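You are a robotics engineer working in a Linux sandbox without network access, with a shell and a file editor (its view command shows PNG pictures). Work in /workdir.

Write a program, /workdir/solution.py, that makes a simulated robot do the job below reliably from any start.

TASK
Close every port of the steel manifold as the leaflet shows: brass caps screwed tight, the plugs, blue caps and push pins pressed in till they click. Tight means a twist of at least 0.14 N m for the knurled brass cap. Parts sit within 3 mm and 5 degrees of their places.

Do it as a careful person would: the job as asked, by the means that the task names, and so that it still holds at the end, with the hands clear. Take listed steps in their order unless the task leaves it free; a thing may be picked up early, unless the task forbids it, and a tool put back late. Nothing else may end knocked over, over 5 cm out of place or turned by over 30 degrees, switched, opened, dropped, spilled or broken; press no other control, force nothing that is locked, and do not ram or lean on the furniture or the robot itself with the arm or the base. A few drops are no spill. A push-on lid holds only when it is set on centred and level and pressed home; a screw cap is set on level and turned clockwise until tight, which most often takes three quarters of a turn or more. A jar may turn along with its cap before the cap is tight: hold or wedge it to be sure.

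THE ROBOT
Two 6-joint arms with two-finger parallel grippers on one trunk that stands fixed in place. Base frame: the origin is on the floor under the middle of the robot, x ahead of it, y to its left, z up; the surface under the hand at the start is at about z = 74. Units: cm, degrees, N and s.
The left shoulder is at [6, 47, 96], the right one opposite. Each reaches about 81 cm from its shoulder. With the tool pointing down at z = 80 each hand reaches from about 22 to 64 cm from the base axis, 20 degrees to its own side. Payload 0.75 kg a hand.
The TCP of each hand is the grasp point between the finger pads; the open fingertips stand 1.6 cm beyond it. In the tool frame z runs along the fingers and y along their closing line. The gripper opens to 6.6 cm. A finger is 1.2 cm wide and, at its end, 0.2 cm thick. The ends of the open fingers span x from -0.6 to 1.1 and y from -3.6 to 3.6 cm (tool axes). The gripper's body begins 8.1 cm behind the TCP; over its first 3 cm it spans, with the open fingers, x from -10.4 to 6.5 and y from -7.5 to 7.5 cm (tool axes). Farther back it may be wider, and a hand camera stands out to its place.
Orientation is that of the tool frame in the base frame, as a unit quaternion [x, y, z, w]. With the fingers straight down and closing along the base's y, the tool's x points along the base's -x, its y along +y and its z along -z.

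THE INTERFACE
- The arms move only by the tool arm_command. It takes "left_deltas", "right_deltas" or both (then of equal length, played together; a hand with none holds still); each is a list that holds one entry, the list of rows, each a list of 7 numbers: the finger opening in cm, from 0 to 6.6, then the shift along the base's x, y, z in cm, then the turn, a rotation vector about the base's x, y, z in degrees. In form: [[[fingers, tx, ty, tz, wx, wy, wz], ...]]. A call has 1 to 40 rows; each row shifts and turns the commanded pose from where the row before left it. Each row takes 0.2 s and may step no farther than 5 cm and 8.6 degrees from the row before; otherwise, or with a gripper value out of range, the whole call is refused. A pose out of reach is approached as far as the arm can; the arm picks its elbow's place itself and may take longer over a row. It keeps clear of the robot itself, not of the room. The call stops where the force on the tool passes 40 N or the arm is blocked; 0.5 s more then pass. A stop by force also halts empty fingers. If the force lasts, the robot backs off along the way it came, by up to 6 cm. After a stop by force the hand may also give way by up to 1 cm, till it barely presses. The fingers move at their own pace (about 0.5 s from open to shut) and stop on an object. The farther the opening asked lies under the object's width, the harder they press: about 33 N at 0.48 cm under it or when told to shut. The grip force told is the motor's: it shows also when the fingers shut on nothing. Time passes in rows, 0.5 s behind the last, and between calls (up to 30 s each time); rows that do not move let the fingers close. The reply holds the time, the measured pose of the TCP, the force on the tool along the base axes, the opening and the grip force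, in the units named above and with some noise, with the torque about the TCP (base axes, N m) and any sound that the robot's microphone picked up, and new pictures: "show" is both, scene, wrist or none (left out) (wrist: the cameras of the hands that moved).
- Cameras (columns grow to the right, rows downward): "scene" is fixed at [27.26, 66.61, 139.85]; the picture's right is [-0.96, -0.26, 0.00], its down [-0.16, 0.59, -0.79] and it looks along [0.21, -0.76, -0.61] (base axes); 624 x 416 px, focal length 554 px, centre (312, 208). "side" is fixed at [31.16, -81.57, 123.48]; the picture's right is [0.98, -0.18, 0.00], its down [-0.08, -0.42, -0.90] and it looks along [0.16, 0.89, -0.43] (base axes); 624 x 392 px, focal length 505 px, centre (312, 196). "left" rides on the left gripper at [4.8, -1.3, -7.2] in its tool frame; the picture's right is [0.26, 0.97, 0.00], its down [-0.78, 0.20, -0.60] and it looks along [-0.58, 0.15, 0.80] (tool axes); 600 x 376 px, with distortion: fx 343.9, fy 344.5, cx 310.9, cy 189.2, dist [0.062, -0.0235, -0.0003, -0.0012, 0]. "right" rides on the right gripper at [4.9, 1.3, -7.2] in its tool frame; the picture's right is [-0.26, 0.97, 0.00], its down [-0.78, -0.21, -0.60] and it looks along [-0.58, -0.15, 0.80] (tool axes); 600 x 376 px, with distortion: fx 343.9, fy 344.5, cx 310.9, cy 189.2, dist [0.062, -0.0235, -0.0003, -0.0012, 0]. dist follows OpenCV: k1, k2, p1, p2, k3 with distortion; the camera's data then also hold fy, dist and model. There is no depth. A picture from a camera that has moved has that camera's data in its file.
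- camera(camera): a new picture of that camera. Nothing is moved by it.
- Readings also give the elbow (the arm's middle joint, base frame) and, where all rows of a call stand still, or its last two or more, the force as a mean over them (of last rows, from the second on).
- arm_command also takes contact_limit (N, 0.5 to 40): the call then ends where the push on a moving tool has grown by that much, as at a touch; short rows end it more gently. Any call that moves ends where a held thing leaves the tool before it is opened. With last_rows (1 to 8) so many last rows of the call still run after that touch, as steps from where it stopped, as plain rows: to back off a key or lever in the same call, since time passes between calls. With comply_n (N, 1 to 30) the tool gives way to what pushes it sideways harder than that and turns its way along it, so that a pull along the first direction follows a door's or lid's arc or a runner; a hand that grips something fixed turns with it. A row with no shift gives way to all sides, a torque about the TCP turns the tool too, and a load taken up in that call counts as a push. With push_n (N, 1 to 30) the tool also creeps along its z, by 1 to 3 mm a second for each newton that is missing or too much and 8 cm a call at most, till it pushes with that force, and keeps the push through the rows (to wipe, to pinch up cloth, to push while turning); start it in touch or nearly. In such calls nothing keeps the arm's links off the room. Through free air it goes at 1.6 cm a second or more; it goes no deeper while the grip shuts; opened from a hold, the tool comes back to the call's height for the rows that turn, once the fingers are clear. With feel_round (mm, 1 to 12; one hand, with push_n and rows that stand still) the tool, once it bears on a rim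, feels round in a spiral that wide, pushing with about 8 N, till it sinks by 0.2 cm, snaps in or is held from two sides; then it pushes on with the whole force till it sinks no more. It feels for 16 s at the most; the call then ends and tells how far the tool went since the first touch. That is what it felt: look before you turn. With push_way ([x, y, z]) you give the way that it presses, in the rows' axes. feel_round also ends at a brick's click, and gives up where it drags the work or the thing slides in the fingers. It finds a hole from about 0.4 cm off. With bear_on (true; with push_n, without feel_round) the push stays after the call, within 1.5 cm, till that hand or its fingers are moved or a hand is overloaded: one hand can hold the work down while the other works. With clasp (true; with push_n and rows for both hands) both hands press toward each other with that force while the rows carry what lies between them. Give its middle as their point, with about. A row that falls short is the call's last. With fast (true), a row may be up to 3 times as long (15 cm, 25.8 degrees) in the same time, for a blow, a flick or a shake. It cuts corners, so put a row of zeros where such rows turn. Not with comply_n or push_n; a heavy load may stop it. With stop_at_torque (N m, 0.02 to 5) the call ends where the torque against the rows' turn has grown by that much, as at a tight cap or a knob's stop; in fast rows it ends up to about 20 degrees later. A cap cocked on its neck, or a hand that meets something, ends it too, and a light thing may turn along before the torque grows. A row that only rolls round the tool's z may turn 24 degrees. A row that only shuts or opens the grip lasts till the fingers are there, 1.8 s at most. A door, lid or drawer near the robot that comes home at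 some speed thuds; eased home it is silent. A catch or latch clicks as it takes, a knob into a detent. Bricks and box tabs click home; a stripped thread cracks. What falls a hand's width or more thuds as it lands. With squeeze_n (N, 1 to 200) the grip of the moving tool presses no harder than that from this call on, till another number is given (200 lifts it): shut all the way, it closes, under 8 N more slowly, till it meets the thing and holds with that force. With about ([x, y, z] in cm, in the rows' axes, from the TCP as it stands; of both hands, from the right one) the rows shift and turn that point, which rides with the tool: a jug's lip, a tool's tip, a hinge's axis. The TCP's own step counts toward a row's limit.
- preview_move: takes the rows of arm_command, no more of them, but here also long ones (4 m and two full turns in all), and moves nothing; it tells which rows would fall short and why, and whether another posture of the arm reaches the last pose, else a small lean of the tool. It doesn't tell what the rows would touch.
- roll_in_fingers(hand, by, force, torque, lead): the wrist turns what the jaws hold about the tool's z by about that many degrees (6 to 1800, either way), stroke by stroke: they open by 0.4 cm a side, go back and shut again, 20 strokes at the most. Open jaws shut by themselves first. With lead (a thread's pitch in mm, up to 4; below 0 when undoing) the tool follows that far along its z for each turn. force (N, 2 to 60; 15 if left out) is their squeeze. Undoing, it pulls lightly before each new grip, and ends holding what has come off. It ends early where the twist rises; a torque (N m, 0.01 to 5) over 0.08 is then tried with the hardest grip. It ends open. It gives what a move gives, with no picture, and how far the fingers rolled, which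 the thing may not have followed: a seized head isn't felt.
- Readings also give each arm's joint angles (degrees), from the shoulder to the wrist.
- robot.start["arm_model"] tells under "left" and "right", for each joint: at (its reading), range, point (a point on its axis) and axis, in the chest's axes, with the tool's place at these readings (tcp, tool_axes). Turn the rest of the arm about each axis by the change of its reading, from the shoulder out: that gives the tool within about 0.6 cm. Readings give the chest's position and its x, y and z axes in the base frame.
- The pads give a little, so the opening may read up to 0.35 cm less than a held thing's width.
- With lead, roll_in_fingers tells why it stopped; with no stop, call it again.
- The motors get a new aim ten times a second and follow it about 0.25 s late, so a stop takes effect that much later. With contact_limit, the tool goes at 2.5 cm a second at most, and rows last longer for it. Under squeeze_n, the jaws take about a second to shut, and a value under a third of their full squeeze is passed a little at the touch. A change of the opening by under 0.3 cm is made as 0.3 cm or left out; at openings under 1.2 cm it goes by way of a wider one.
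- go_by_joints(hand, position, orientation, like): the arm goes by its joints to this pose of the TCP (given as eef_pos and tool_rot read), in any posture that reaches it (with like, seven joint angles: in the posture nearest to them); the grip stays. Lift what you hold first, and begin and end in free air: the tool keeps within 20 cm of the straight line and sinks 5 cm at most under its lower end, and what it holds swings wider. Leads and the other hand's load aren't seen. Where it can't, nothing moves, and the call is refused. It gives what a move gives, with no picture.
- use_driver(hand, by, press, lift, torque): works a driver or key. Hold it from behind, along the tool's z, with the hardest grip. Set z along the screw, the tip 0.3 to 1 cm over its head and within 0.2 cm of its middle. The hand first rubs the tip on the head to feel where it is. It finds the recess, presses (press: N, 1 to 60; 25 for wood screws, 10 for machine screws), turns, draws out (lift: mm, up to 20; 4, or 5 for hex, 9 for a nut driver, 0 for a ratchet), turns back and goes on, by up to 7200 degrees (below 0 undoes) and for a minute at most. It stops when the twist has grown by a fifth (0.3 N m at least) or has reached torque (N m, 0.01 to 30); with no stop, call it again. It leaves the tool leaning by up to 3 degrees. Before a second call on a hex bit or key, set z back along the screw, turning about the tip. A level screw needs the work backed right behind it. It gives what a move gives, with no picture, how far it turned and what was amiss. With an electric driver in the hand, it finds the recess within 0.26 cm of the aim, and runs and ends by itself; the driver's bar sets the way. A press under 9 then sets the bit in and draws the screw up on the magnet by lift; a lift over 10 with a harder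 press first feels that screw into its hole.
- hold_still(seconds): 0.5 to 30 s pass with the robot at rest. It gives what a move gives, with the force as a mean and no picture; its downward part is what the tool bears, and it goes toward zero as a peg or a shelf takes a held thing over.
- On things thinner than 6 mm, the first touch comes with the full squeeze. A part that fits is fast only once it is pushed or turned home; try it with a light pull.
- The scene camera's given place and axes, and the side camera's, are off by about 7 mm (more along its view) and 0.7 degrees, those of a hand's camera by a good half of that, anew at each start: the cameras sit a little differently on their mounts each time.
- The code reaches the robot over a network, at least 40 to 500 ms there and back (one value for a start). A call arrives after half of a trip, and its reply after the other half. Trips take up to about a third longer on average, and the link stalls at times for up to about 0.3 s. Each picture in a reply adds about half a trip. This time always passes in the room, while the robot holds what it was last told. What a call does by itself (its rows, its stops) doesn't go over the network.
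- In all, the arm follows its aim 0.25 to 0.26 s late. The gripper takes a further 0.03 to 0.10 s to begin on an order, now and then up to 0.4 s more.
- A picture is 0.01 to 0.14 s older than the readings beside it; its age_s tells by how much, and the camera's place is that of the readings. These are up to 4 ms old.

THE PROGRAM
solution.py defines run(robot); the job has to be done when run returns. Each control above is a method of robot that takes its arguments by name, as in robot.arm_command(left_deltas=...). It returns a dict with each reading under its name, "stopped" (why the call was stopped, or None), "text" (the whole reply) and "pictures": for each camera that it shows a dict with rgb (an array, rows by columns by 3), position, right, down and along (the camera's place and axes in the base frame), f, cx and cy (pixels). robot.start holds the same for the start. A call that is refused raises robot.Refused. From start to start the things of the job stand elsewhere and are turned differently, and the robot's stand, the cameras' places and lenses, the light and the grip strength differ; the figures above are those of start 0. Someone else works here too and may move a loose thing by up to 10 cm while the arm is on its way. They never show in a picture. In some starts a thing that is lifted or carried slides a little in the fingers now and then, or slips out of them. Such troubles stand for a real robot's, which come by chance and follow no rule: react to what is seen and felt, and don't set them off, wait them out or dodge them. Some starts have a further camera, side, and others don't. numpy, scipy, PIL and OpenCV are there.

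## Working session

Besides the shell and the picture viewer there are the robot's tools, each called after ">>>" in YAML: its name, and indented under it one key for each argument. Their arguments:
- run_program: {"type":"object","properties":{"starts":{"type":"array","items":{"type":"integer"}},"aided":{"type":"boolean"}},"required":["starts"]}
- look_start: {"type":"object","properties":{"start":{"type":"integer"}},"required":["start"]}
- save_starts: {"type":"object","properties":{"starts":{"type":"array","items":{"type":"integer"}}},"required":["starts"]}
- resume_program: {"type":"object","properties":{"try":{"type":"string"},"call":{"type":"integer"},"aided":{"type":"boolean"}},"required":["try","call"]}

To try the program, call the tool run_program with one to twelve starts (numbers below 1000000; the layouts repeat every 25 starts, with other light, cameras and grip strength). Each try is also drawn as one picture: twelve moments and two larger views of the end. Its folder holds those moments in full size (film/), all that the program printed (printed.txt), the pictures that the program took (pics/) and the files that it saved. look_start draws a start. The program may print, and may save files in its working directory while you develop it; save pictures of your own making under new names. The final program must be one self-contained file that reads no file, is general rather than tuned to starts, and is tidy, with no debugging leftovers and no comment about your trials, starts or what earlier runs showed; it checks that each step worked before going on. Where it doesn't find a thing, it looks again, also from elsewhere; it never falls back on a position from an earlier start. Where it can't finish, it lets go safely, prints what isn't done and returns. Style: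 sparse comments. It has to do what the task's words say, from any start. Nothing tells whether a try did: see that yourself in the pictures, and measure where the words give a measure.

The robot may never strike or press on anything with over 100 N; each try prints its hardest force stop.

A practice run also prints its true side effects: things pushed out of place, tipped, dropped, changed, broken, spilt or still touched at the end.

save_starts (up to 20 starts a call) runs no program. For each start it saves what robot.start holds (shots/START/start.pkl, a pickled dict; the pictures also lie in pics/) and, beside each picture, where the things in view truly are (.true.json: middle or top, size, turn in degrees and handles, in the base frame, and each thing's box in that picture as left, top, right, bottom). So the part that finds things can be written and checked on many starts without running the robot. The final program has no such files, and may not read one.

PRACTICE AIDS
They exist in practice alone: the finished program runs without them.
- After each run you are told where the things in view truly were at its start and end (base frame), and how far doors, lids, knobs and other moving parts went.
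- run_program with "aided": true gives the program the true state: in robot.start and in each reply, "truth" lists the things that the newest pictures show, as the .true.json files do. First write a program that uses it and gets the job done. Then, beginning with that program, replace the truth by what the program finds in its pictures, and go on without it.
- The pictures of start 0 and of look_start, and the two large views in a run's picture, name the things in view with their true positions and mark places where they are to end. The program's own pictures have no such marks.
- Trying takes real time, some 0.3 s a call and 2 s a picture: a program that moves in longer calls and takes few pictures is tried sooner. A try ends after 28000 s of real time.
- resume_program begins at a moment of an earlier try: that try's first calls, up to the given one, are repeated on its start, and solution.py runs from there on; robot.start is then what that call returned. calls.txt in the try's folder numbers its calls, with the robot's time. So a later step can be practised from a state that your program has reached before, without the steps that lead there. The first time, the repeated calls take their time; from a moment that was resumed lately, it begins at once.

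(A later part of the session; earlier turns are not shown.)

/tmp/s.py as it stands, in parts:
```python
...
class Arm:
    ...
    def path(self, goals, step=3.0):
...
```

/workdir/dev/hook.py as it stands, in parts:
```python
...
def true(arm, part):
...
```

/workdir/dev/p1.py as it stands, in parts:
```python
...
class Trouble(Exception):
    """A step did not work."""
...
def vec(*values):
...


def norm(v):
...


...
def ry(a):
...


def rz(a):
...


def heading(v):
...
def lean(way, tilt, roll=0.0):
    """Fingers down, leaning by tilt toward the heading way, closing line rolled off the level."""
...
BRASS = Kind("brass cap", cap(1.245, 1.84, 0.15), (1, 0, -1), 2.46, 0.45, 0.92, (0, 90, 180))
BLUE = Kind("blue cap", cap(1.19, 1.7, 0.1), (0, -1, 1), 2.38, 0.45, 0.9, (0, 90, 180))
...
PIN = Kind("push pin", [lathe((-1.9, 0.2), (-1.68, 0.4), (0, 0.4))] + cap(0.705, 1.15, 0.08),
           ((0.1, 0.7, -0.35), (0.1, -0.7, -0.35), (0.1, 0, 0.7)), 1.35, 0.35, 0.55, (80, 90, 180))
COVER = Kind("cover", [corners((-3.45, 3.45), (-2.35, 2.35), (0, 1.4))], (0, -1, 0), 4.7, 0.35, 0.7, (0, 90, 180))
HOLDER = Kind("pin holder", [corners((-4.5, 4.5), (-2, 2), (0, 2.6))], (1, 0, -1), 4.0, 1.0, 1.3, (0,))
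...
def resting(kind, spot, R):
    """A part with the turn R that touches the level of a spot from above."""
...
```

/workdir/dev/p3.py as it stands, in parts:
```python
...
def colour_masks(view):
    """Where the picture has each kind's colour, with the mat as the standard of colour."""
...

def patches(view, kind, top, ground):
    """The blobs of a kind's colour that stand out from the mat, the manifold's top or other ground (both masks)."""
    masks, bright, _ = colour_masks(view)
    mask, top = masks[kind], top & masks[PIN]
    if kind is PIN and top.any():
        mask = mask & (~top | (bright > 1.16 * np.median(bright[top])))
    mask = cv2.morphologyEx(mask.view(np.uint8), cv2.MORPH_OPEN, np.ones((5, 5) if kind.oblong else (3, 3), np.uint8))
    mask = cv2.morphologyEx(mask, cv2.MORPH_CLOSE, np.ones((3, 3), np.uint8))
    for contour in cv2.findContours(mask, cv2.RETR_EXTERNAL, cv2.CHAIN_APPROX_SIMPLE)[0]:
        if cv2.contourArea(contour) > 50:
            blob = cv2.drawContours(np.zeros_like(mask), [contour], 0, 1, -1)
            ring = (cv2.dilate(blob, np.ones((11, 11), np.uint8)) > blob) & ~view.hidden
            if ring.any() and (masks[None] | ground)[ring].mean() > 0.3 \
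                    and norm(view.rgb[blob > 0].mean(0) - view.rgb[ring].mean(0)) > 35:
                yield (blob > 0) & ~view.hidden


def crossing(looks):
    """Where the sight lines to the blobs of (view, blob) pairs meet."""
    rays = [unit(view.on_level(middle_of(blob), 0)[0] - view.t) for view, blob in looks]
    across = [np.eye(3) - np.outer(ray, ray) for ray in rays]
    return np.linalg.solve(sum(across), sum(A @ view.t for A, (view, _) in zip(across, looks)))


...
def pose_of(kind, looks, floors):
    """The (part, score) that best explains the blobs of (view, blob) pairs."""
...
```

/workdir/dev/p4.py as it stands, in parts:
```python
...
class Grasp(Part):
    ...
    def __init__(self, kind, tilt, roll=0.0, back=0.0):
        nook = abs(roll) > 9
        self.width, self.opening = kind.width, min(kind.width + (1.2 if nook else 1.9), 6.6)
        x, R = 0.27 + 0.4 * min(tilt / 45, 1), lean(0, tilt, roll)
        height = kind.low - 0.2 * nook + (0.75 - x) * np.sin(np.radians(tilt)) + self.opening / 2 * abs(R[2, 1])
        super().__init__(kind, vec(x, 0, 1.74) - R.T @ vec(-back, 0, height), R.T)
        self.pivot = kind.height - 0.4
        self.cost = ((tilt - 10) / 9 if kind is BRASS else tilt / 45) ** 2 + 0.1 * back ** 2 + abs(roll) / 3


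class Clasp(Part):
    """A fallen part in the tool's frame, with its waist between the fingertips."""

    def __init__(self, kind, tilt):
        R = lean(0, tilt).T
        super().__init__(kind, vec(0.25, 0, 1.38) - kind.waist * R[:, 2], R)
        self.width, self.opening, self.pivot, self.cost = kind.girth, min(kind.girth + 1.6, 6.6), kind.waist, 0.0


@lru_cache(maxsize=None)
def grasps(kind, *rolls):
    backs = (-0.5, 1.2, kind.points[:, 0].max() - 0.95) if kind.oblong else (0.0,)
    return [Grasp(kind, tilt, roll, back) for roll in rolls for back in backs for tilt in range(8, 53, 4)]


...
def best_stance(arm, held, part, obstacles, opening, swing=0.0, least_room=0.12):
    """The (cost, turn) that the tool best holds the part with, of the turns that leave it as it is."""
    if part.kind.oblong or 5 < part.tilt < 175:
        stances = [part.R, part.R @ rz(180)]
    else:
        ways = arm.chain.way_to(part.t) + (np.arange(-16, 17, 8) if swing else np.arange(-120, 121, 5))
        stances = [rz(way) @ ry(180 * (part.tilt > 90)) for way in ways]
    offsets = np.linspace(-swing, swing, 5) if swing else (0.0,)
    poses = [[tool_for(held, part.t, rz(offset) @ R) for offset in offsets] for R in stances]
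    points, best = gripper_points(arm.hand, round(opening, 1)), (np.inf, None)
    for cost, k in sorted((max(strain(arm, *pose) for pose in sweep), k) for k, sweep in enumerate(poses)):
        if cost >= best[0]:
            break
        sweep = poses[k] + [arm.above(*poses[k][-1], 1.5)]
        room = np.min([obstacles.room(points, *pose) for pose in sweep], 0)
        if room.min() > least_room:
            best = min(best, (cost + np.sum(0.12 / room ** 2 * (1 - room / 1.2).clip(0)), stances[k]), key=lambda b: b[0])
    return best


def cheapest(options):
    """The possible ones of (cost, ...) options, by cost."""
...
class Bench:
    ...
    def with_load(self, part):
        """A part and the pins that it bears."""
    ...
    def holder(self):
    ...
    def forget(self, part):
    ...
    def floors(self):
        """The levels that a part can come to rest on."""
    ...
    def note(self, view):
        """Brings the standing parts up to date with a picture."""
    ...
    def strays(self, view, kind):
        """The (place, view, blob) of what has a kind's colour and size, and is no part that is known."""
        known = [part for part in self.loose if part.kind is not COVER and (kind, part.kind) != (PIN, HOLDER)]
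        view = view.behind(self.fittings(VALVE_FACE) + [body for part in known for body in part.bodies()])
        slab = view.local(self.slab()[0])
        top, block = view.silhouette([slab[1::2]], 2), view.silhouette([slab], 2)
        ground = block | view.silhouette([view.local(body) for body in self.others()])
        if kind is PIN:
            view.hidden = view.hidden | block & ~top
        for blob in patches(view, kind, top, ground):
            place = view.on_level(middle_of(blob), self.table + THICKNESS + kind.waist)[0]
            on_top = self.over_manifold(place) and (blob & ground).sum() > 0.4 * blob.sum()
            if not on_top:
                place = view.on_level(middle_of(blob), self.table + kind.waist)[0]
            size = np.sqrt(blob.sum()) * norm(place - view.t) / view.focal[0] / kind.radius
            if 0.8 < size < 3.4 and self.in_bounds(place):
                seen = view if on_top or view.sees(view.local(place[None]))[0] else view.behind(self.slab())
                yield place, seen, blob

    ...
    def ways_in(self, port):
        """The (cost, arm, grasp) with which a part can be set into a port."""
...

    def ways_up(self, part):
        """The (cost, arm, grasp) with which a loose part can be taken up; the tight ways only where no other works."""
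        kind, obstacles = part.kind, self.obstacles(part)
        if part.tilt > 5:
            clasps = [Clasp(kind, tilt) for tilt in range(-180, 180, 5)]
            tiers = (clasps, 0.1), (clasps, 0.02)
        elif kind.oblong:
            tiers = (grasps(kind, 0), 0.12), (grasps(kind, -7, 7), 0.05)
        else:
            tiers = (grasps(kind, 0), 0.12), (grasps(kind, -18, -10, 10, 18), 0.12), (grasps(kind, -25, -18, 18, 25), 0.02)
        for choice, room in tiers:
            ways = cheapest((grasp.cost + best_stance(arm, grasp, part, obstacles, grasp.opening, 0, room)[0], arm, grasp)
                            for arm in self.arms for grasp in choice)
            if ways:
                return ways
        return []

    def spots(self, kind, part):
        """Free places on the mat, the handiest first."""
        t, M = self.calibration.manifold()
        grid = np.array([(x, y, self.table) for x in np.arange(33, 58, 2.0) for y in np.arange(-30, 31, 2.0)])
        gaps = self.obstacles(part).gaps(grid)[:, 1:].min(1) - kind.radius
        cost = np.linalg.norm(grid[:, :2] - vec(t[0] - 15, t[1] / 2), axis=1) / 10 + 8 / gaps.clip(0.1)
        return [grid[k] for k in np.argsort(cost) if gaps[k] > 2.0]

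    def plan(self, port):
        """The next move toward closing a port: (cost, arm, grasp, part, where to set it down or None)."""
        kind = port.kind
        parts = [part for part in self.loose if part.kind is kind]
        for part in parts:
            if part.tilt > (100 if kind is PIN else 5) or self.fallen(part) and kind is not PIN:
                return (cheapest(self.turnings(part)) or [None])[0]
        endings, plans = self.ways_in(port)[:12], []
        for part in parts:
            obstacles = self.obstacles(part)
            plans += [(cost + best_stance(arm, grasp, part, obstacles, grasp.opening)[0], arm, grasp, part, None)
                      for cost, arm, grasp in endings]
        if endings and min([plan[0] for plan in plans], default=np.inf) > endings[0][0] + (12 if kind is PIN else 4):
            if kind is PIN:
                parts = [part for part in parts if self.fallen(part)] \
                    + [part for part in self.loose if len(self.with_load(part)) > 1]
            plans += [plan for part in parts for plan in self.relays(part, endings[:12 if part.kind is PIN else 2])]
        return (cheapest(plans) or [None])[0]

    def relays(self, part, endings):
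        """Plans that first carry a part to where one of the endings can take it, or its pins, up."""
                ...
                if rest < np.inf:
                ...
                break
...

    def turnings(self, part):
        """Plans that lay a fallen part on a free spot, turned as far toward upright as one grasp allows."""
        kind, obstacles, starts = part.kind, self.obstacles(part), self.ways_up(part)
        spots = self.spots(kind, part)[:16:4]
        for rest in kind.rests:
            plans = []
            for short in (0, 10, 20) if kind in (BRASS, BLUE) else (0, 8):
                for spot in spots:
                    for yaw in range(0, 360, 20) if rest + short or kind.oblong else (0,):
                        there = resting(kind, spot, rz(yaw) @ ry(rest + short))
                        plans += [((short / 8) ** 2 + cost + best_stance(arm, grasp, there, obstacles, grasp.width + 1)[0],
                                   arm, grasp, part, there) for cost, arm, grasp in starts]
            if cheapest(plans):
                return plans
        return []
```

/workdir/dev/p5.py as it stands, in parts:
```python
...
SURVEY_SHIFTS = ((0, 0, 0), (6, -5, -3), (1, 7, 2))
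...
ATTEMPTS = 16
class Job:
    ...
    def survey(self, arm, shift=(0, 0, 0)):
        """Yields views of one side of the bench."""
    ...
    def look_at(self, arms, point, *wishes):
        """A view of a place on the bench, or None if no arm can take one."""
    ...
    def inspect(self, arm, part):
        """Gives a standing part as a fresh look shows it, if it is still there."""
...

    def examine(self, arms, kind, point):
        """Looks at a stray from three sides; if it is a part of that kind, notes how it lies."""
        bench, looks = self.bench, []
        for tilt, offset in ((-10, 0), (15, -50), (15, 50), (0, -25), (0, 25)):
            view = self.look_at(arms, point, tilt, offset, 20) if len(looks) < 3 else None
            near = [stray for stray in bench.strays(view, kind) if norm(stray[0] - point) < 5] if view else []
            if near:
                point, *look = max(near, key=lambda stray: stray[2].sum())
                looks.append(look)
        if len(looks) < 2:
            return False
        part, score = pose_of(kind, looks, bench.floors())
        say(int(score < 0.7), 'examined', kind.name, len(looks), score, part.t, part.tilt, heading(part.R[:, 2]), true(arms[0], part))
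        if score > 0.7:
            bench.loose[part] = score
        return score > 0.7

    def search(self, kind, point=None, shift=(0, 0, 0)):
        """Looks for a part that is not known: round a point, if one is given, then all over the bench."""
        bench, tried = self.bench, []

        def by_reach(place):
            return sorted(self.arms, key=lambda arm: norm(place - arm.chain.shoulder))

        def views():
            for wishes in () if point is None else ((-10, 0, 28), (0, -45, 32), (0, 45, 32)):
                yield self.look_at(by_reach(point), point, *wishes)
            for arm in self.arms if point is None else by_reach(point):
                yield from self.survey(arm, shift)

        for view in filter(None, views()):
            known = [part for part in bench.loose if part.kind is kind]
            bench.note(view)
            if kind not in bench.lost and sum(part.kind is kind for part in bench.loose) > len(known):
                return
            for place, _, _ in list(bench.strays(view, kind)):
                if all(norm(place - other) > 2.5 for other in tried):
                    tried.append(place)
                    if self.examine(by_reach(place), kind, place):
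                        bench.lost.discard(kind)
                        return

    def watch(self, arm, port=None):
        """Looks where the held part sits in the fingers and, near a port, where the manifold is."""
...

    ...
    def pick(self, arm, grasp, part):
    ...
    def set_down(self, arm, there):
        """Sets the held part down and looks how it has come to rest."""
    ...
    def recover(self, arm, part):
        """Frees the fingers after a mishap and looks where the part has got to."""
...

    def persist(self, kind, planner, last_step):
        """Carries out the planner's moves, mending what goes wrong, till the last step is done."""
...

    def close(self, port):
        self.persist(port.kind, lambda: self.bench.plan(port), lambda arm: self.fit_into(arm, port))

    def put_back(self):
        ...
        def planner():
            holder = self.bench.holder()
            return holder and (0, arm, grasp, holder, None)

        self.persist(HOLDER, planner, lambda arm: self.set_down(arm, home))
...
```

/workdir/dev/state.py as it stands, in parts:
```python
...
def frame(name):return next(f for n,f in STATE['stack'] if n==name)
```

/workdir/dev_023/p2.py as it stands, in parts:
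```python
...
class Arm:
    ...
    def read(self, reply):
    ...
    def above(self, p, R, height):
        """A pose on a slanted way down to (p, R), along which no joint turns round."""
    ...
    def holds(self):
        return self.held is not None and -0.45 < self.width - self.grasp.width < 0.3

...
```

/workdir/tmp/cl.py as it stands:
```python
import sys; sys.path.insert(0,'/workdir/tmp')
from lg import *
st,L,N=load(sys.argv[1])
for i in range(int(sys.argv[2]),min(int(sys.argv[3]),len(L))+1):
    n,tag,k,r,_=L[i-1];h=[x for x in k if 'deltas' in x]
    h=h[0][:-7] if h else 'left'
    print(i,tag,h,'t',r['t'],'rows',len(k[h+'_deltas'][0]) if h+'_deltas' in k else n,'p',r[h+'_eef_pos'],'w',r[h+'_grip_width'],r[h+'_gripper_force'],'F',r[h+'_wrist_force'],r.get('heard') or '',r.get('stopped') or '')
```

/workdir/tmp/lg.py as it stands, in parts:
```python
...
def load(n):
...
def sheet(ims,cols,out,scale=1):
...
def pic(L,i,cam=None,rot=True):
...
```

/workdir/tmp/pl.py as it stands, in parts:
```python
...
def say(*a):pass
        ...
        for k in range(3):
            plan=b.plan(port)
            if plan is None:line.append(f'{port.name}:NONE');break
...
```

```bash
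cd /workdir; W=160 tmp/sd 27_205 270 480 'PLAN|sink|TROUBLE' | head -12; python3 tmp/cl.py 27_205 333 338 | cut -c1-110; W=200 tmp/sd 27_205 930 1000 | head; echo;  W=170 tmp/sd 27_206 80 300 'PLAN|examined|pose|bore|gripped'
```

```text
[274] PLAN brass cap 3.91 left 16.0 [47.86 5.43 73.97] None
[281] TROUBLE the left arm was stopped: stopped in row 4 (left hand): the force on the tool passed its limit at 40
[292] PLAN brass cap 3.66 left 16.0 [47.82 5.42 73.97] None
[299] TROUBLE the left arm was stopped: stopped in row 4 (left hand): the force on the tool passed its limit at 40
[310] PLAN brass cap 3.8 left 16.0 [47.84 5.43 73.97] None
[317] TROUBLE the left arm was stopped: stopped in row 5 (left hand): the force on the tool passed its limit at 40
[328] PLAN brass cap 3.8 left 16.0 [47.84 5.42 73.97] None
[336] sink 1.7 45 0.63 [-0.07 0.02 -0.04 0. -0. -0.] at [47.87 5.42 73.94] TRUE-me [-0.04 -0.04 0.02] z[74.0, 75.8] yaw 53.0 tilt 0
[337] TROUBLE the left arm was stopped: stopped in row 2 (left hand): the force on the tool passed its limit at 40
[348] PLAN brass cap 3.7 left 16.0 [47.83 5.43 73.97] None
[356] sink 1.7 39 0.55 [-0.01 0.01 -0.05 0. 0. 0.] at [47.9 5.43 73.92] TRUE-me [-0.07 -0.06 0.03] z[74.0, 75.8] yaw 53.0 tilt 0
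[357] TROUBLE the left arm was stopped: stopped in row 2 (left hand): the force on the tool passed its limit at 42
333 pick brass cap left t 766.9 rows 4 p [48.74, 5.5, 80.21] w 4.48 1.9 F [-9.9, 11.3, 7.9]  
334 pick brass cap left t 767.9 rows 1 p [48.74, 5.49, 80.21] w 4.48 1.9 F [-10.4, 11.7, 7.7]  
335 pick brass cap left t 769.9 rows 5 p [48.86, 5.29, 80.1] w 4.7 7.2 F [-19.7, 21.1, 25.9]  
336 pick brass cap left t 771.5 rows 1 p [48.86, 5.28, 80.1] w 4.7 7.6 F [-20.0, 21.7, 26.6]  
337 pick brass cap left t 772.8 rows 6 p [48.76, 4.92, 80.21] w 5.72 0.1 F [0.5, -1.6, 0.2]  stopped in row 2 
338 pick brass cap left t 774.4 rows 3 p [48.65, 5.07, 80.16] w 4.32 0.1 F [0.3, -0.9, 1.3]  
[931] held 1 102 0.77 [-0.01 -0.02 -0.03 1.21 -0.02 0.72] at [55.74 24.3 76.96] TRUE-me [-0.06 0.1 0.03] z[77.0, 78.5] yaw -89.0 tilt 0
[936] TROUBLE drop at [56. 22. 84.]
[936] recover left [57.6 13.88 85.53] 0.0
[997] no plan cover []

[82] pose 73.79 74.0 (-4, np.int64(0)) 0.86 0 0.86
[82] bore 0.89 0.84
[82] bore 0.63 1.1
[82] bore 0.61 1.26
[82] examined brass cap 3 0.86 [46.9 13.87 75.84] 180.0 176.0 TRUE-me [0.05 -0. -0.02] z[74.0, 75.8] yaw 140.0 tilt 180
[82] PLAN brass cap 4.77 left 130.0 [46.9 13.87 75.84] (array([36.3 , 7.41, 75.24]), 90.0)
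[95] gripped 2.42 off [-0.1 -0. 0.1] [-0.2 0.09 -0.17]
[120] pose 74.08 74.0 (124, np.int64(124)) 0.67 90 0.59
[120] examined brass cap 3 0.67 [37.61 6.82 75.97] 124.0 124.0 TRUE-me [-0.1 -0.05 -0.16] z[73.7, 76.8] yaw -51.0 tilt 90
[145] PLAN brass cap 1.94 left 12.0 [39.44 26.36 74.] None
[159] gripped 2.42 off [0.05 -0. -0.05] [-0.07 0.05 -0.32]
[177] pose 73.8 74.0 (4, np.int64(0)) 0.92 0 0.92
[177] bore 0.89 0.02
[177] bore 0.63 0.04
[177] bore 0.61 0.04
[177] examined brass cap 3 0.92 [49.68 23.29 74.] 0.0 0.0 TRUE-me [0.01 -0. -0.02] z[74.0, 75.8] yaw -20.0 tilt 0
[177] PLAN brass cap 1.86 left 12.0 [49.68 23.29 74.] None
[190] gripped 2.38 off [0.04 -0. 0.03] [-0.02 0.27 -0.08]
[208] pose 74.14 74.0 (300, np.int64(90)) 0.88 90 0.88
[208] bore -0.35 0.42
[208] bore -0.76 0.17
[208] examined brass cap 3 0.88 [51.21 16.64 75.24] 90.0 120.0 TRUE-me [-0.02 0.05 0.05] z[73.5, 77.0] yaw 35.0 tilt 90
[208] PLAN brass cap 6.13 left 60.0 [51.21 16.64 75.24] (array([37.08, 8.14, 74.21]), 10.000000000000012)
[221] gripped 2.42 off [-0.02 0. -0.02] [-0.28 0.15 -0.16]
[246] pose 73.97 74.0 (136, np.int64(49)) 0.47 90 0.43
[246] bore 0.46 1.36
[246] bore 0.55 1.06
[246] examined brass cap 3 0.43 [34.74 7.4 75.24] 90.0 -44.0 TRUE-me [0.08 1.13 0.05] z[73.6, 76.9] yaw 147.0 tilt 90
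[284] pose 74.0 74.0 (136, np.int64(52)) 0.47 90 0.43
[284] bore 0.45 1.37
[284] bore 0.54 1.07
[284] examined brass cap 3 0.43 [34.76 7.39 75.24] 90.0 -44.0 TRUE-me [0.06 1.14 0.05] z[73.6, 76.9] yaw 147.0 tilt 90
```

```bash
cd /workdir; python3 - <<'E'
import sys;sys.path.insert(0,'tmp')
from lg import *
ims=[]
for r,I in(('27_205',(331,335,941,943)),('27_206',(115,119,238,246)),('27_207',(684,686,812)),('27_208',(80,))):
    st,L,N=load(r)
    for i in I: ims.append(pic(L,i))
sheet(ims,3,'tmp/a.png',.7)
E
```

```text
(no output)
```

View /workdir/tmp/a.png

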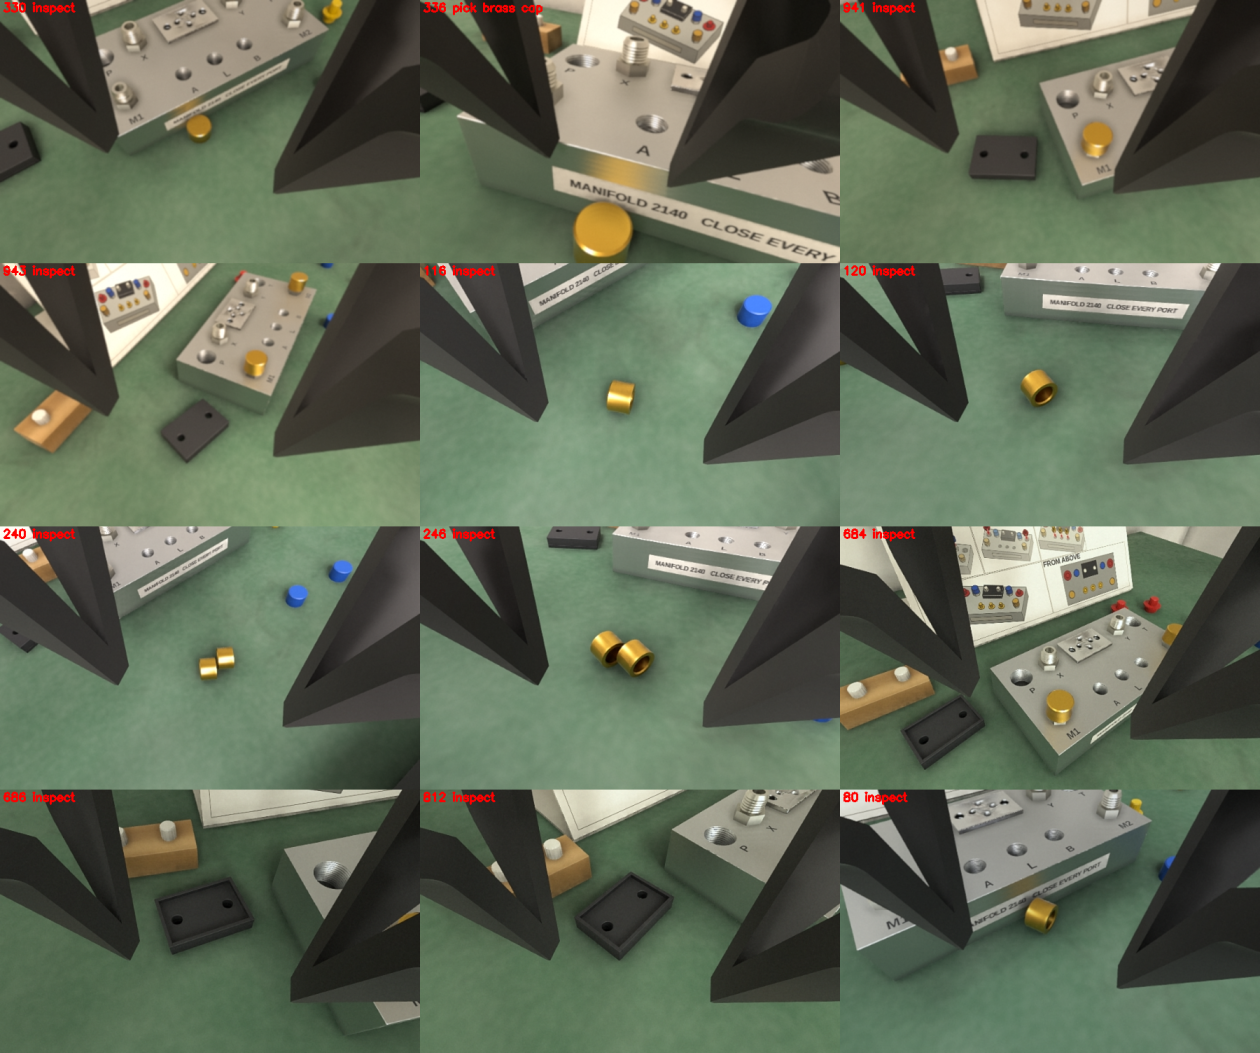

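```bash
cd /workdir; cat > tmp/ed.py <<'E'
def sub(f,a,b,n=1):
    s=open('/workdir/dev/'+f).read();assert a in s,(f,a);open('/workdir/dev/'+f,'w').write(s.replace(a,b) if n==0 else s.replace(a,b,n))
def between(f,a,b,new):
    s=open('/workdir/dev/'+f).read();i=s.index(a);j=s.index(b,i) if b else len(s);open('/workdir/dev/'+f,'w').write(s[:i]+new+s[j:])
E
cd tmp; python3 - <<'E'
from ed import *
between('p3.py','def patches','def crossing','''def patches(view, kind, top, ground):
    """The blobs of a kind's colour on the mat, the manifold's top or other ground (both masks)."""
    masks, bright, _ = colour_masks(view)
    mask, top = masks[kind], top & masks[PIN]
    if kind is PIN:
        mask = mask & (bright > np.where(top, 1.16 * np.median(bright[top]) if top.any() else 0, 0.6))
    mask = cv2.morphologyEx(mask.view(np.uint8), cv2.MORPH_OPEN, np.ones((5, 5) if kind.oblong else (3, 3), np.uint8))
    mask |= cv2.morphologyEx(mask, cv2.MORPH_CLOSE, np.ones((13, 13), np.uint8)) & (bright > 0.7)
    mask = cv2.morphologyEx(mask, cv2.MORPH_CLOSE, np.ones((3, 3), np.uint8))
    for contour in cv2.findContours(mask, cv2.RETR_EXTERNAL, cv2.CHAIN_APPROX_SIMPLE)[0]:
        if cv2.contourArea(contour) > 50:
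            blob = cv2.drawContours(np.zeros_like(mask), [contour], 0, 1, -1)
            ring = (cv2.dilate(blob, np.ones((11, 11), np.uint8)) > blob) & ~view.hidden
            if ring.any() and (masks[None] | ground)[ring].mean() > 0.3:
                yield (blob > 0) & ~view.hidden


''')
between('p4.py','class Clasp','@lru_cache','''class Clasp(Part):
    """A fallen part in the tool's frame, with its waist between the fingertips; R is the tool's turn in its frame."""

    def __init__(self, kind, R, back=0.0):
        depth = 1.55 if kind in (COVER, PIN) else 1.38
        super().__init__(kind, vec(0.25, 0, depth) - R.T @ vec(back, 0, kind.waist), R.T)
        self.square = abs(R[1, 1]) > 0.999
        self.width = kind.girth if self.square else np.ptp(kind.points @ R[:, 1])
        self.least = self.width if self.square else 0.8
        self.opening, self.pivot = min(self.width + (1.6 if self.square else 1.1), 6.6), kind.waist
        self.cost = 0.1 * abs(back) + 5 * abs(R[2, 1] * R[1, 1])


''')
sub('p4.py',"self.width, self.opening = kind.width, min(kind.width + (1.2 if nook else 1.9), 6.6)","self.width = self.least = kind.width\n        self.opening = min(kind.width + (1.2 if nook else 1.9), 6.6)")
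sub('p2.py',"return self.held is not None and -0.45 < self.width - self.grasp.width < 0.3","return self.held is not None and self.grasp.least - 0.45 < self.width < self.grasp.width + 0.3")
sub('p4.py',"sweep = poses[k] + [arm.above(*poses[k][-1], 1.5)]","sweep = poses[k] + [arm.above(*poses[k][-1], height) for height in (1.5, 3, 4.5)]")
sub('p4.py',"known = [part for part in self.loose if part.kind is not COVER and (kind, part.kind) != (PIN, HOLDER)]",
 "known = [part for part in self.loose\n                 if part.kind is kind or part.kind is not COVER and (kind, part.kind) != (PIN, HOLDER)]")
between('p4.py','    def ways_up','    def spots','''    def ways_up(self, part):
        """The (cost, arm, grasp) with which a loose part can be taken up; the tight ways only where no other works."""
        kind, obstacles = part.kind, self.obstacles(part)
        if part.tilt > 5:
            backs = (-2.4, 0, 2.4) if kind.oblong else (0,)
            square = [Clasp(kind, lean(0, tilt), back) for tilt in range(-180, 180, 5) for back in backs]
            skew = [Clasp(kind, part.R.T @ lean(way, tilt, roll))
                    for way in range(0, 360, 10) for tilt in range(0, 51, 10) for roll in (-15, 0, 15)]
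            tiers = (square, 0.1), (square, 0.02), ([clasp for clasp in skew if clasp.width < 5.8], 0.05)
        elif kind.oblong:
            tiers = (grasps(kind, 0), 0.12), (grasps(kind, -7, 7), 0.05)
        else:
            tiers = (grasps(kind, 0), 0.12), (grasps(kind, -18, -10, 10, 18), 0.12), (grasps(kind, -25, -18, 18, 25), 0.02)
        for choice, room in tiers:
            ways = cheapest((grasp.cost + best_stance(arm, grasp, part, obstacles, grasp.opening, 0, room)[0], arm, grasp)
                            for arm in self.arms for grasp in choice)
            if ways:
                return ways
        return []

''')
between('p4.py','    def plan(','    def relays','''    def plans(self, port):
        """The next moves toward closing a port, the best first: (cost, arm, grasp, part, where to set it down or None)."""
        kind, plans = port.kind, []
        parts = [part for part in self.loose if part.kind is kind]
        astray = [part for part in parts if (part.tilt > 100 if kind is PIN else self.fallen(part))]
        for part in astray:
            plans = plans or cheapest(self.turnings(part))
        if plans:
            return plans
        endings, parts = self.ways_in(port)[:12], [part for part in parts if part not in astray]
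        for part in parts:
            obstacles = self.obstacles(part)
            plans += [(cost + best_stance(arm, grasp, part, obstacles, grasp.opening)[0], arm, grasp, part, None)
                      for cost, arm, grasp in endings]
        if endings and min([plan[0] for plan in plans], default=np.inf) > endings[0][0] + (12 if kind is PIN else 4):
            if kind is PIN:
                parts = [part for part in parts if self.fallen(part)] \\
                    + [part for part in self.loose if len(self.with_load(part)) > 1]
            plans += [plan for part in parts for plan in self.relays(part, endings[:12 if part.kind is PIN else 2])]
        return cheapest(plans)

''')
between('p4.py','    def turnings',None,'''    def turnings(self, part):
        """Plans that lay a fallen part on a free spot, turned as far toward upright as one grasp allows."""
        kind, obstacles, starts = part.kind, self.obstacles(part), self.ways_up(part)[:30]
        spots, shorts = self.spots(kind, part)[:16:4], (0, 10, 20) if kind in (BRASS, BLUE) else (0, 8)
        goals = [[(rest + short, (short / 8) ** 2) for short in shorts] for rest in kind.rests if rest < part.tilt - 30]
        if not all(grasp.least == grasp.width for _, _, grasp in starts):
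            goals = []
        for goal in goals + [[(part.tilt, 0)]]:
            places = [(extra, resting(kind, spot, rz(yaw) @ ry(tilt))) for tilt, extra in goal for spot in spots
                      for yaw in (range(0, 360, 20) if tilt % 180 or kind.oblong else (0,))]
            plans = cheapest((extra + cost + best_stance(arm, grasp, there, obstacles, grasp.width + 1)[0], arm, grasp, part, there)
                             for extra, there in places for cost, arm, grasp in starts)
            if plans:
                return plans
        return []
''')
sub('p4.py',"plans = plans or cheapest(self.turnings(part))","plans = plans or self.turnings(part)")
between('p5.py','    def examine','    def watch','''    def examine(self, arms, kind, point):
        """Looks at a stray from three sides; gives it as a part of that kind, and how well that fits."""
        bench, looks = self.bench, []
        for tilt, offset in ((-10, 0), (15, -50), (15, 50), (0, -25), (0, 25)):
            view = self.look_at(arms, point, tilt, offset, 20) if len(looks) < 3 else None
            near = [stray for stray in bench.strays(view, kind) if norm(stray[0] - point) < 5] if view else []
            if near:
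                point, *look = max(near, key=lambda stray: stray[2].sum())
                looks.append(look)
        if len(looks) < 2:
            return None, 0.0
        part, score = pose_of(kind, looks, bench.floors())
        say(1, 'examined', kind.name, len(looks), score, part.t, part.tilt, heading(part.R[:, 2]), true(arms[0], part))
        return part, score

    def search(self, kind, point=None, shift=(0, 0, 0)):
        """Looks for a part that is not known: round a point, if one is given, then all over the bench."""
        bench, tried, best = self.bench, [], (None, 0.5)

        def by_reach(place):
            return sorted(self.arms, key=lambda arm: norm(place - arm.chain.shoulder))

        def views():
            for wishes in () if point is None else ((-10, 0, 28), (0, -45, 32), (0, 45, 32)):
                yield self.look_at(by_reach(point), point, *wishes)
            for arm in self.arms if point is None else by_reach(point):
                yield from self.survey(arm, shift)

        for view in filter(None, views()):
            known = sum(part.kind is kind for part in bench.loose)
            bench.note(view)
            if sum(part.kind is kind for part in bench.loose) > known:
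                return
            for place in [stray[0] for stray in bench.strays(view, kind)]:
                if best[1] < 0.7 and all(norm(place - other) > 2.5 for other in tried):
                    tried.append(place)
                    best = max(best, self.examine(by_reach(place), kind, place), key=lambda pair: pair[1])
            if best[1] >= 0.7:
                break
        if best[0]:
            say(0, 'found', best[1], best[0].t.round(), round(best[0].tilt), true(self.arms[0], best[0])[7:26], true(self.arms[1], best[0])[-3:])
            bench.loose[best[0]] = best[1]
            bench.lost.discard(kind)

''')
between('p5.py','    def persist','    def close(','''    def look_again(self, kind, shift):
        """Looks afresh for the parts of a kind, when no move will do."""
        bench = self.bench
        fallen = [part for part in bench.loose if part.kind is kind and bench.fallen(part)]
        for part in fallen:
            bench.forget(part)
            bench.lost.add(kind)
            self.search(kind, part.middle, shift)
        if not fallen:
            self.search(HOLDER if kind is PIN and not bench.holder() else kind, None, shift)

    def persist(self, kind, planner, last_step):
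        """Carries out the planner's moves, mending what goes wrong, till the last step is done."""
        bench, shifts, mishap, misses = self.bench, list(SURVEY_SHIFTS), None, 0
        for _ in range(ATTEMPTS):
            try:
                if mishap:
                    self.recover(*mishap)
                plans, mishap = planner(), None
                if not plans:
                    say(0, 'no plan', kind.name, [(p.t, round(p.tilt)) for p in self.bench.loose if p.kind is kind])
                    if not shifts:
                        break
                    self.look_again(kind, shifts.pop(0))
                    continue
                cost, arm, grasp, part, there = plans[min(misses ** 2 // 2, len(plans) - 1)]
                say(1, 'PLAN', kind.name, cost, arm.hand, np.degrees(np.arccos(-grasp.R[2, 2])), grasp.R[1, 2], part.t, there and (there.t, there.tilt))
                part = part if bench.fallen(part) else self.inspect(arm, part)
                if part is None:
                    continue
                if part.kind is HOLDER and not self.borrowed:
                    self.borrowed = arm, grasp, part
                mishap, misses = (arm, part), misses + 1
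                self.pick(arm, grasp, part)
                misses = 0
                if there is None:
                    return last_step(arm)
                self.set_down(arm, there)
                mishap = None
            except Trouble as trouble:
                say(0, 'TROUBLE', str(trouble)[:100])
        raise Trouble(f"no {kind.name} could be brought to its place")

''')
sub('p5.py','self.bench.plan(port)','self.bench.plans(port)')
sub('p5.py','''            holder = self.bench.holder()
            return holder and (0, arm, grasp, holder, None)
''','''            return [(0, arm, grasp, part, None) for part in self.bench.loose if part.kind is HOLDER]
''')
s=open('pl.py').read().replace("plan=b.plan(port)","plan=(b.plans(port) or [None])[0]");open('pl.py','w').write(s)
E
cd ..; dev/mk p1.py p2.py p3.py p4.py p5.py x2.py; nproc; (for l in "0 1 2 3 4 5" "6 7 8 9 10 11" "12 13 14 15 16 17 18" "19 20 21 22 23 24"; do OMP_NUM_THREADS=1 python3 tmp/pl.py $l & done; wait) | sort -n
```

```text
2
0 M1:l12 M2:r20 va:l37r9[12] ri:l40 le:l36 X:l40 Y:r32 P>r32 P:l24 T>r50r18[16] T:r24 A:r36 L:r28 B:r24 55s
1 M1:l12 M2>l12 M2:r12 va:l37r9[12] ri:l44 le:l44 X:l36 Y:r32 P>r20 P:l24 T:r48 A:r36 L:r28 B:r24 62s
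2 M1:l12 M2>l8 M2:r12 va:l37r9[12] ri:l40 le:l32 X>r12 X:l28 Y:r32 P>r16 P:l24 T:r36 A:r36 L:r28 B:r40 98s
3 M1:l12 M2>l8 M2:r12 va:l37r9[12] ri:l40 le:l32 X:l32 Y:r32 P>r20 P:l24 T:r32 A:r36 L:r28 B:r24 54s
4 M1:l12 M2:r24 va:l37r9[12] ri:l40 le:l32 X>r8 X:l28 Y:r32 P>r24 P:l24 T:r32 A:l36 L:r28 B:r20 93s
5 M1:l12 M2>l8 M2:r12 va:l37r9[12] ri:l40 le:l40 X:l36 Y:r32 P>r16 P:l24 T:r32 A:r36 L:r28 B:r24 49s
6 M1:l12 M2>l8 M2:r12 va:l37r9[12] ri:l40 le:l36 X:l32 Y:r32 P>r28 P:l24 T:r32 A:r36 L:r28 B:r24 61s
7 M1:l12 M2>l8 M2:r12 va:l37r9[12] ri:l40 le:l36 X>r12 X:l28 Y:r32 P>r24 P:l24 T:r32 A:l28 L:r28 B:r20 103s
8 M1:l12 M2>l12 M2:r12 va:l45r9[12] ri:l40 le:l36 X:l44 Y:r32 P>r20 P:l24 T:r40 A:r36 L:r28 B:r24 58s
9 M1:l12 M2>l12 M2:r12 va:l37r9[12] ri:l40 le:l32 X:l36 Y:r32 P>r20 P:l24 T:r48 A:r36 L:r28 B:r20 52s
10 M1:l28 M2>l12 M2:r12 va>l16[13] va:r36 ri>l36[9] ri:r24 le:r28 X:r36 Y:r16 P>r20 P:l36 T:r28 A:r20 L:r20 B:r36 85s
11 M1:l12 M2>l12 M2:r12 va:l45r9[12] ri:l40 le:l32 X:l36 Y:r28 P>r44 P:l24 T>r46r24[38] T:r24 A:l36 L:r28 B:r24 64s
12 M1:l12 M2>l12 M2:r12 va:l37r9[12] ri:l40 le:l36 X:l40 Y:r32 P>r16 P:l24 T:r32 A:r36 L:r28 B:r20 60s
13 M1:l12 M2>l12 M2:r12 va:l37r9[12] ri:l40 le:l36 X:l44 Y:r32 P>r16 P:l24 T:r32 A:r36 L:r28 B:r24 65s
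14 M1:l12 M2>l12 M2:r12 va:l37r9[12] ri:l40 le:l36 X:l32 Y:r32 P>r20 P:l24 T:r28 A:r36 L:r28 B:r24 63s
15 M1:l12 M2>l12 M2:r12 va:l37r9[12] ri:l40 le:l36 X>r8 X:l28 Y:r32 P>r24 P:l24 T:r36 A:l36 L:r28 B:r24 78s
16 M1:l12 M2>l12 M2:r12 va:l37r9[13] ri:l40 le:l32 X>r8 X:l28 Y:r32 P>r28 P:l24 T:r36 A:r36 L:r28 B:r24 104s
17 M1:l12 M2>l8 M2:r12 va:l37r9[12] ri:l40 le:l32 X:l40 Y:r32 P>r24 P:l24 T:r28 A:r36 L:r28 B:r24 47s
18 M1:l12 M2>l8 M2:r12 va:l37r9[12] ri:l40 le:l36 X>r8 X:l28 Y:r32 P>r28 P:l24 T:r52[14] A:r36 L:r28 B:r36 44s
19 M1:l12 M2>l8 M2:r12 va:l37r9[12] ri:l40 le:l36 X:l48 Y:r32 P>r24 P:l24 T:r40 A:r36 L:r28 B:r24 100s
20 M1:l12 M2>l12 M2:r12 va:l37r9[12] ri:l40 le:l36 X:l40 Y:r32 P>r24 P:l24 T:r28 A:r36 L:r28 B:r24 68s
21 M1:l12 M2>l12 M2:r12 va:l37r9[12] ri:l40 le:l32 X:l36 Y:r28 P>r24 P:l24 T:r36 A:r36 L:r28 B:r20 62s
22 M1:l12 M2>l12 M2:r12 va:l37r9[12] ri:l40 le:l32 X:l44 Y:r32 P>r28 P:l24 T:r40 A:r36 L:r28 B:r24 52s
23 M1:l12 M2>l8 M2:r12 va:l37r9[12] ri:l40 le:l32 X:l48 Y:r32 P>r20 P:l24 T:r32 A:r36 L:r28 B:r24 92s
24 M1:l12 M2>l12 M2:r12 va:l37r9[13] ri:l40 le:l36 X:l32 Y:r32 P>r28 P:l24 T:r32 A:r36 L:r28 B:r24 51s
```

```bash
cd /workdir; ls; ls dev tmp; wc -l dev/*.py solution.py; cat dev/mk
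```

```text
dev
dev_018
dev_023
pics
runs
shots
solution.py
start0
tmp
dev:
base.py
cal.py
cam.py
e1.py
e2.py
e3.py
e4.py
e5.py
e6.py
e7.py
e8.py
hook.py
k2_.py
k_.py
kin.py
kin2.py
mk
old
p1.py
p2.py
p3.py
p4.py
p5.py
state.py
t1.py
x.py
x1.py
x2.py

tmp:
a.png
at.py
b.png
ba.pkl
ba.py
c.py
ck.py
cl.py
cov.py
dt.py
dt2.py
ed.py
f.py
fg.py
fg2.py
ins
j.py
k.py
k2.py
lay.py
lg.py
m.py
nook.py
nook2.py
o.py
o1.txt
o2.txt
pl.py
prof.py
q.py
rp.py
sd
st.py
sv.py
sz.py
tr.py
tr2.py
v.py
z.py
    22 dev/base.py
    26 dev/cal.py
    19 dev/cam.py
    29 dev/e1.py
    19 dev/e2.py
    56 dev/e3.py
    47 dev/e4.py
    10 dev/e5.py
    14 dev/e6.py
    26 dev/e7.py
    31 dev/e8.py
    47 dev/hook.py
    15 dev/k2_.py
    22 dev/k_.py
    34 dev/kin.py
    16 dev/kin2.py
   331 dev/p1.py
   473 dev/p2.py
   152 dev/p3.py
   341 dev/p4.py
   458 dev/p5.py
    14 dev/state.py
     9 dev/t1.py
   113 dev/x.py
     6 dev/x1.py
    30 dev/x2.py
  1832 solution.py
  4192 total
#!/bin/bash
cd /workdir/dev; cat "$@" hook.py > ../solution.py
```

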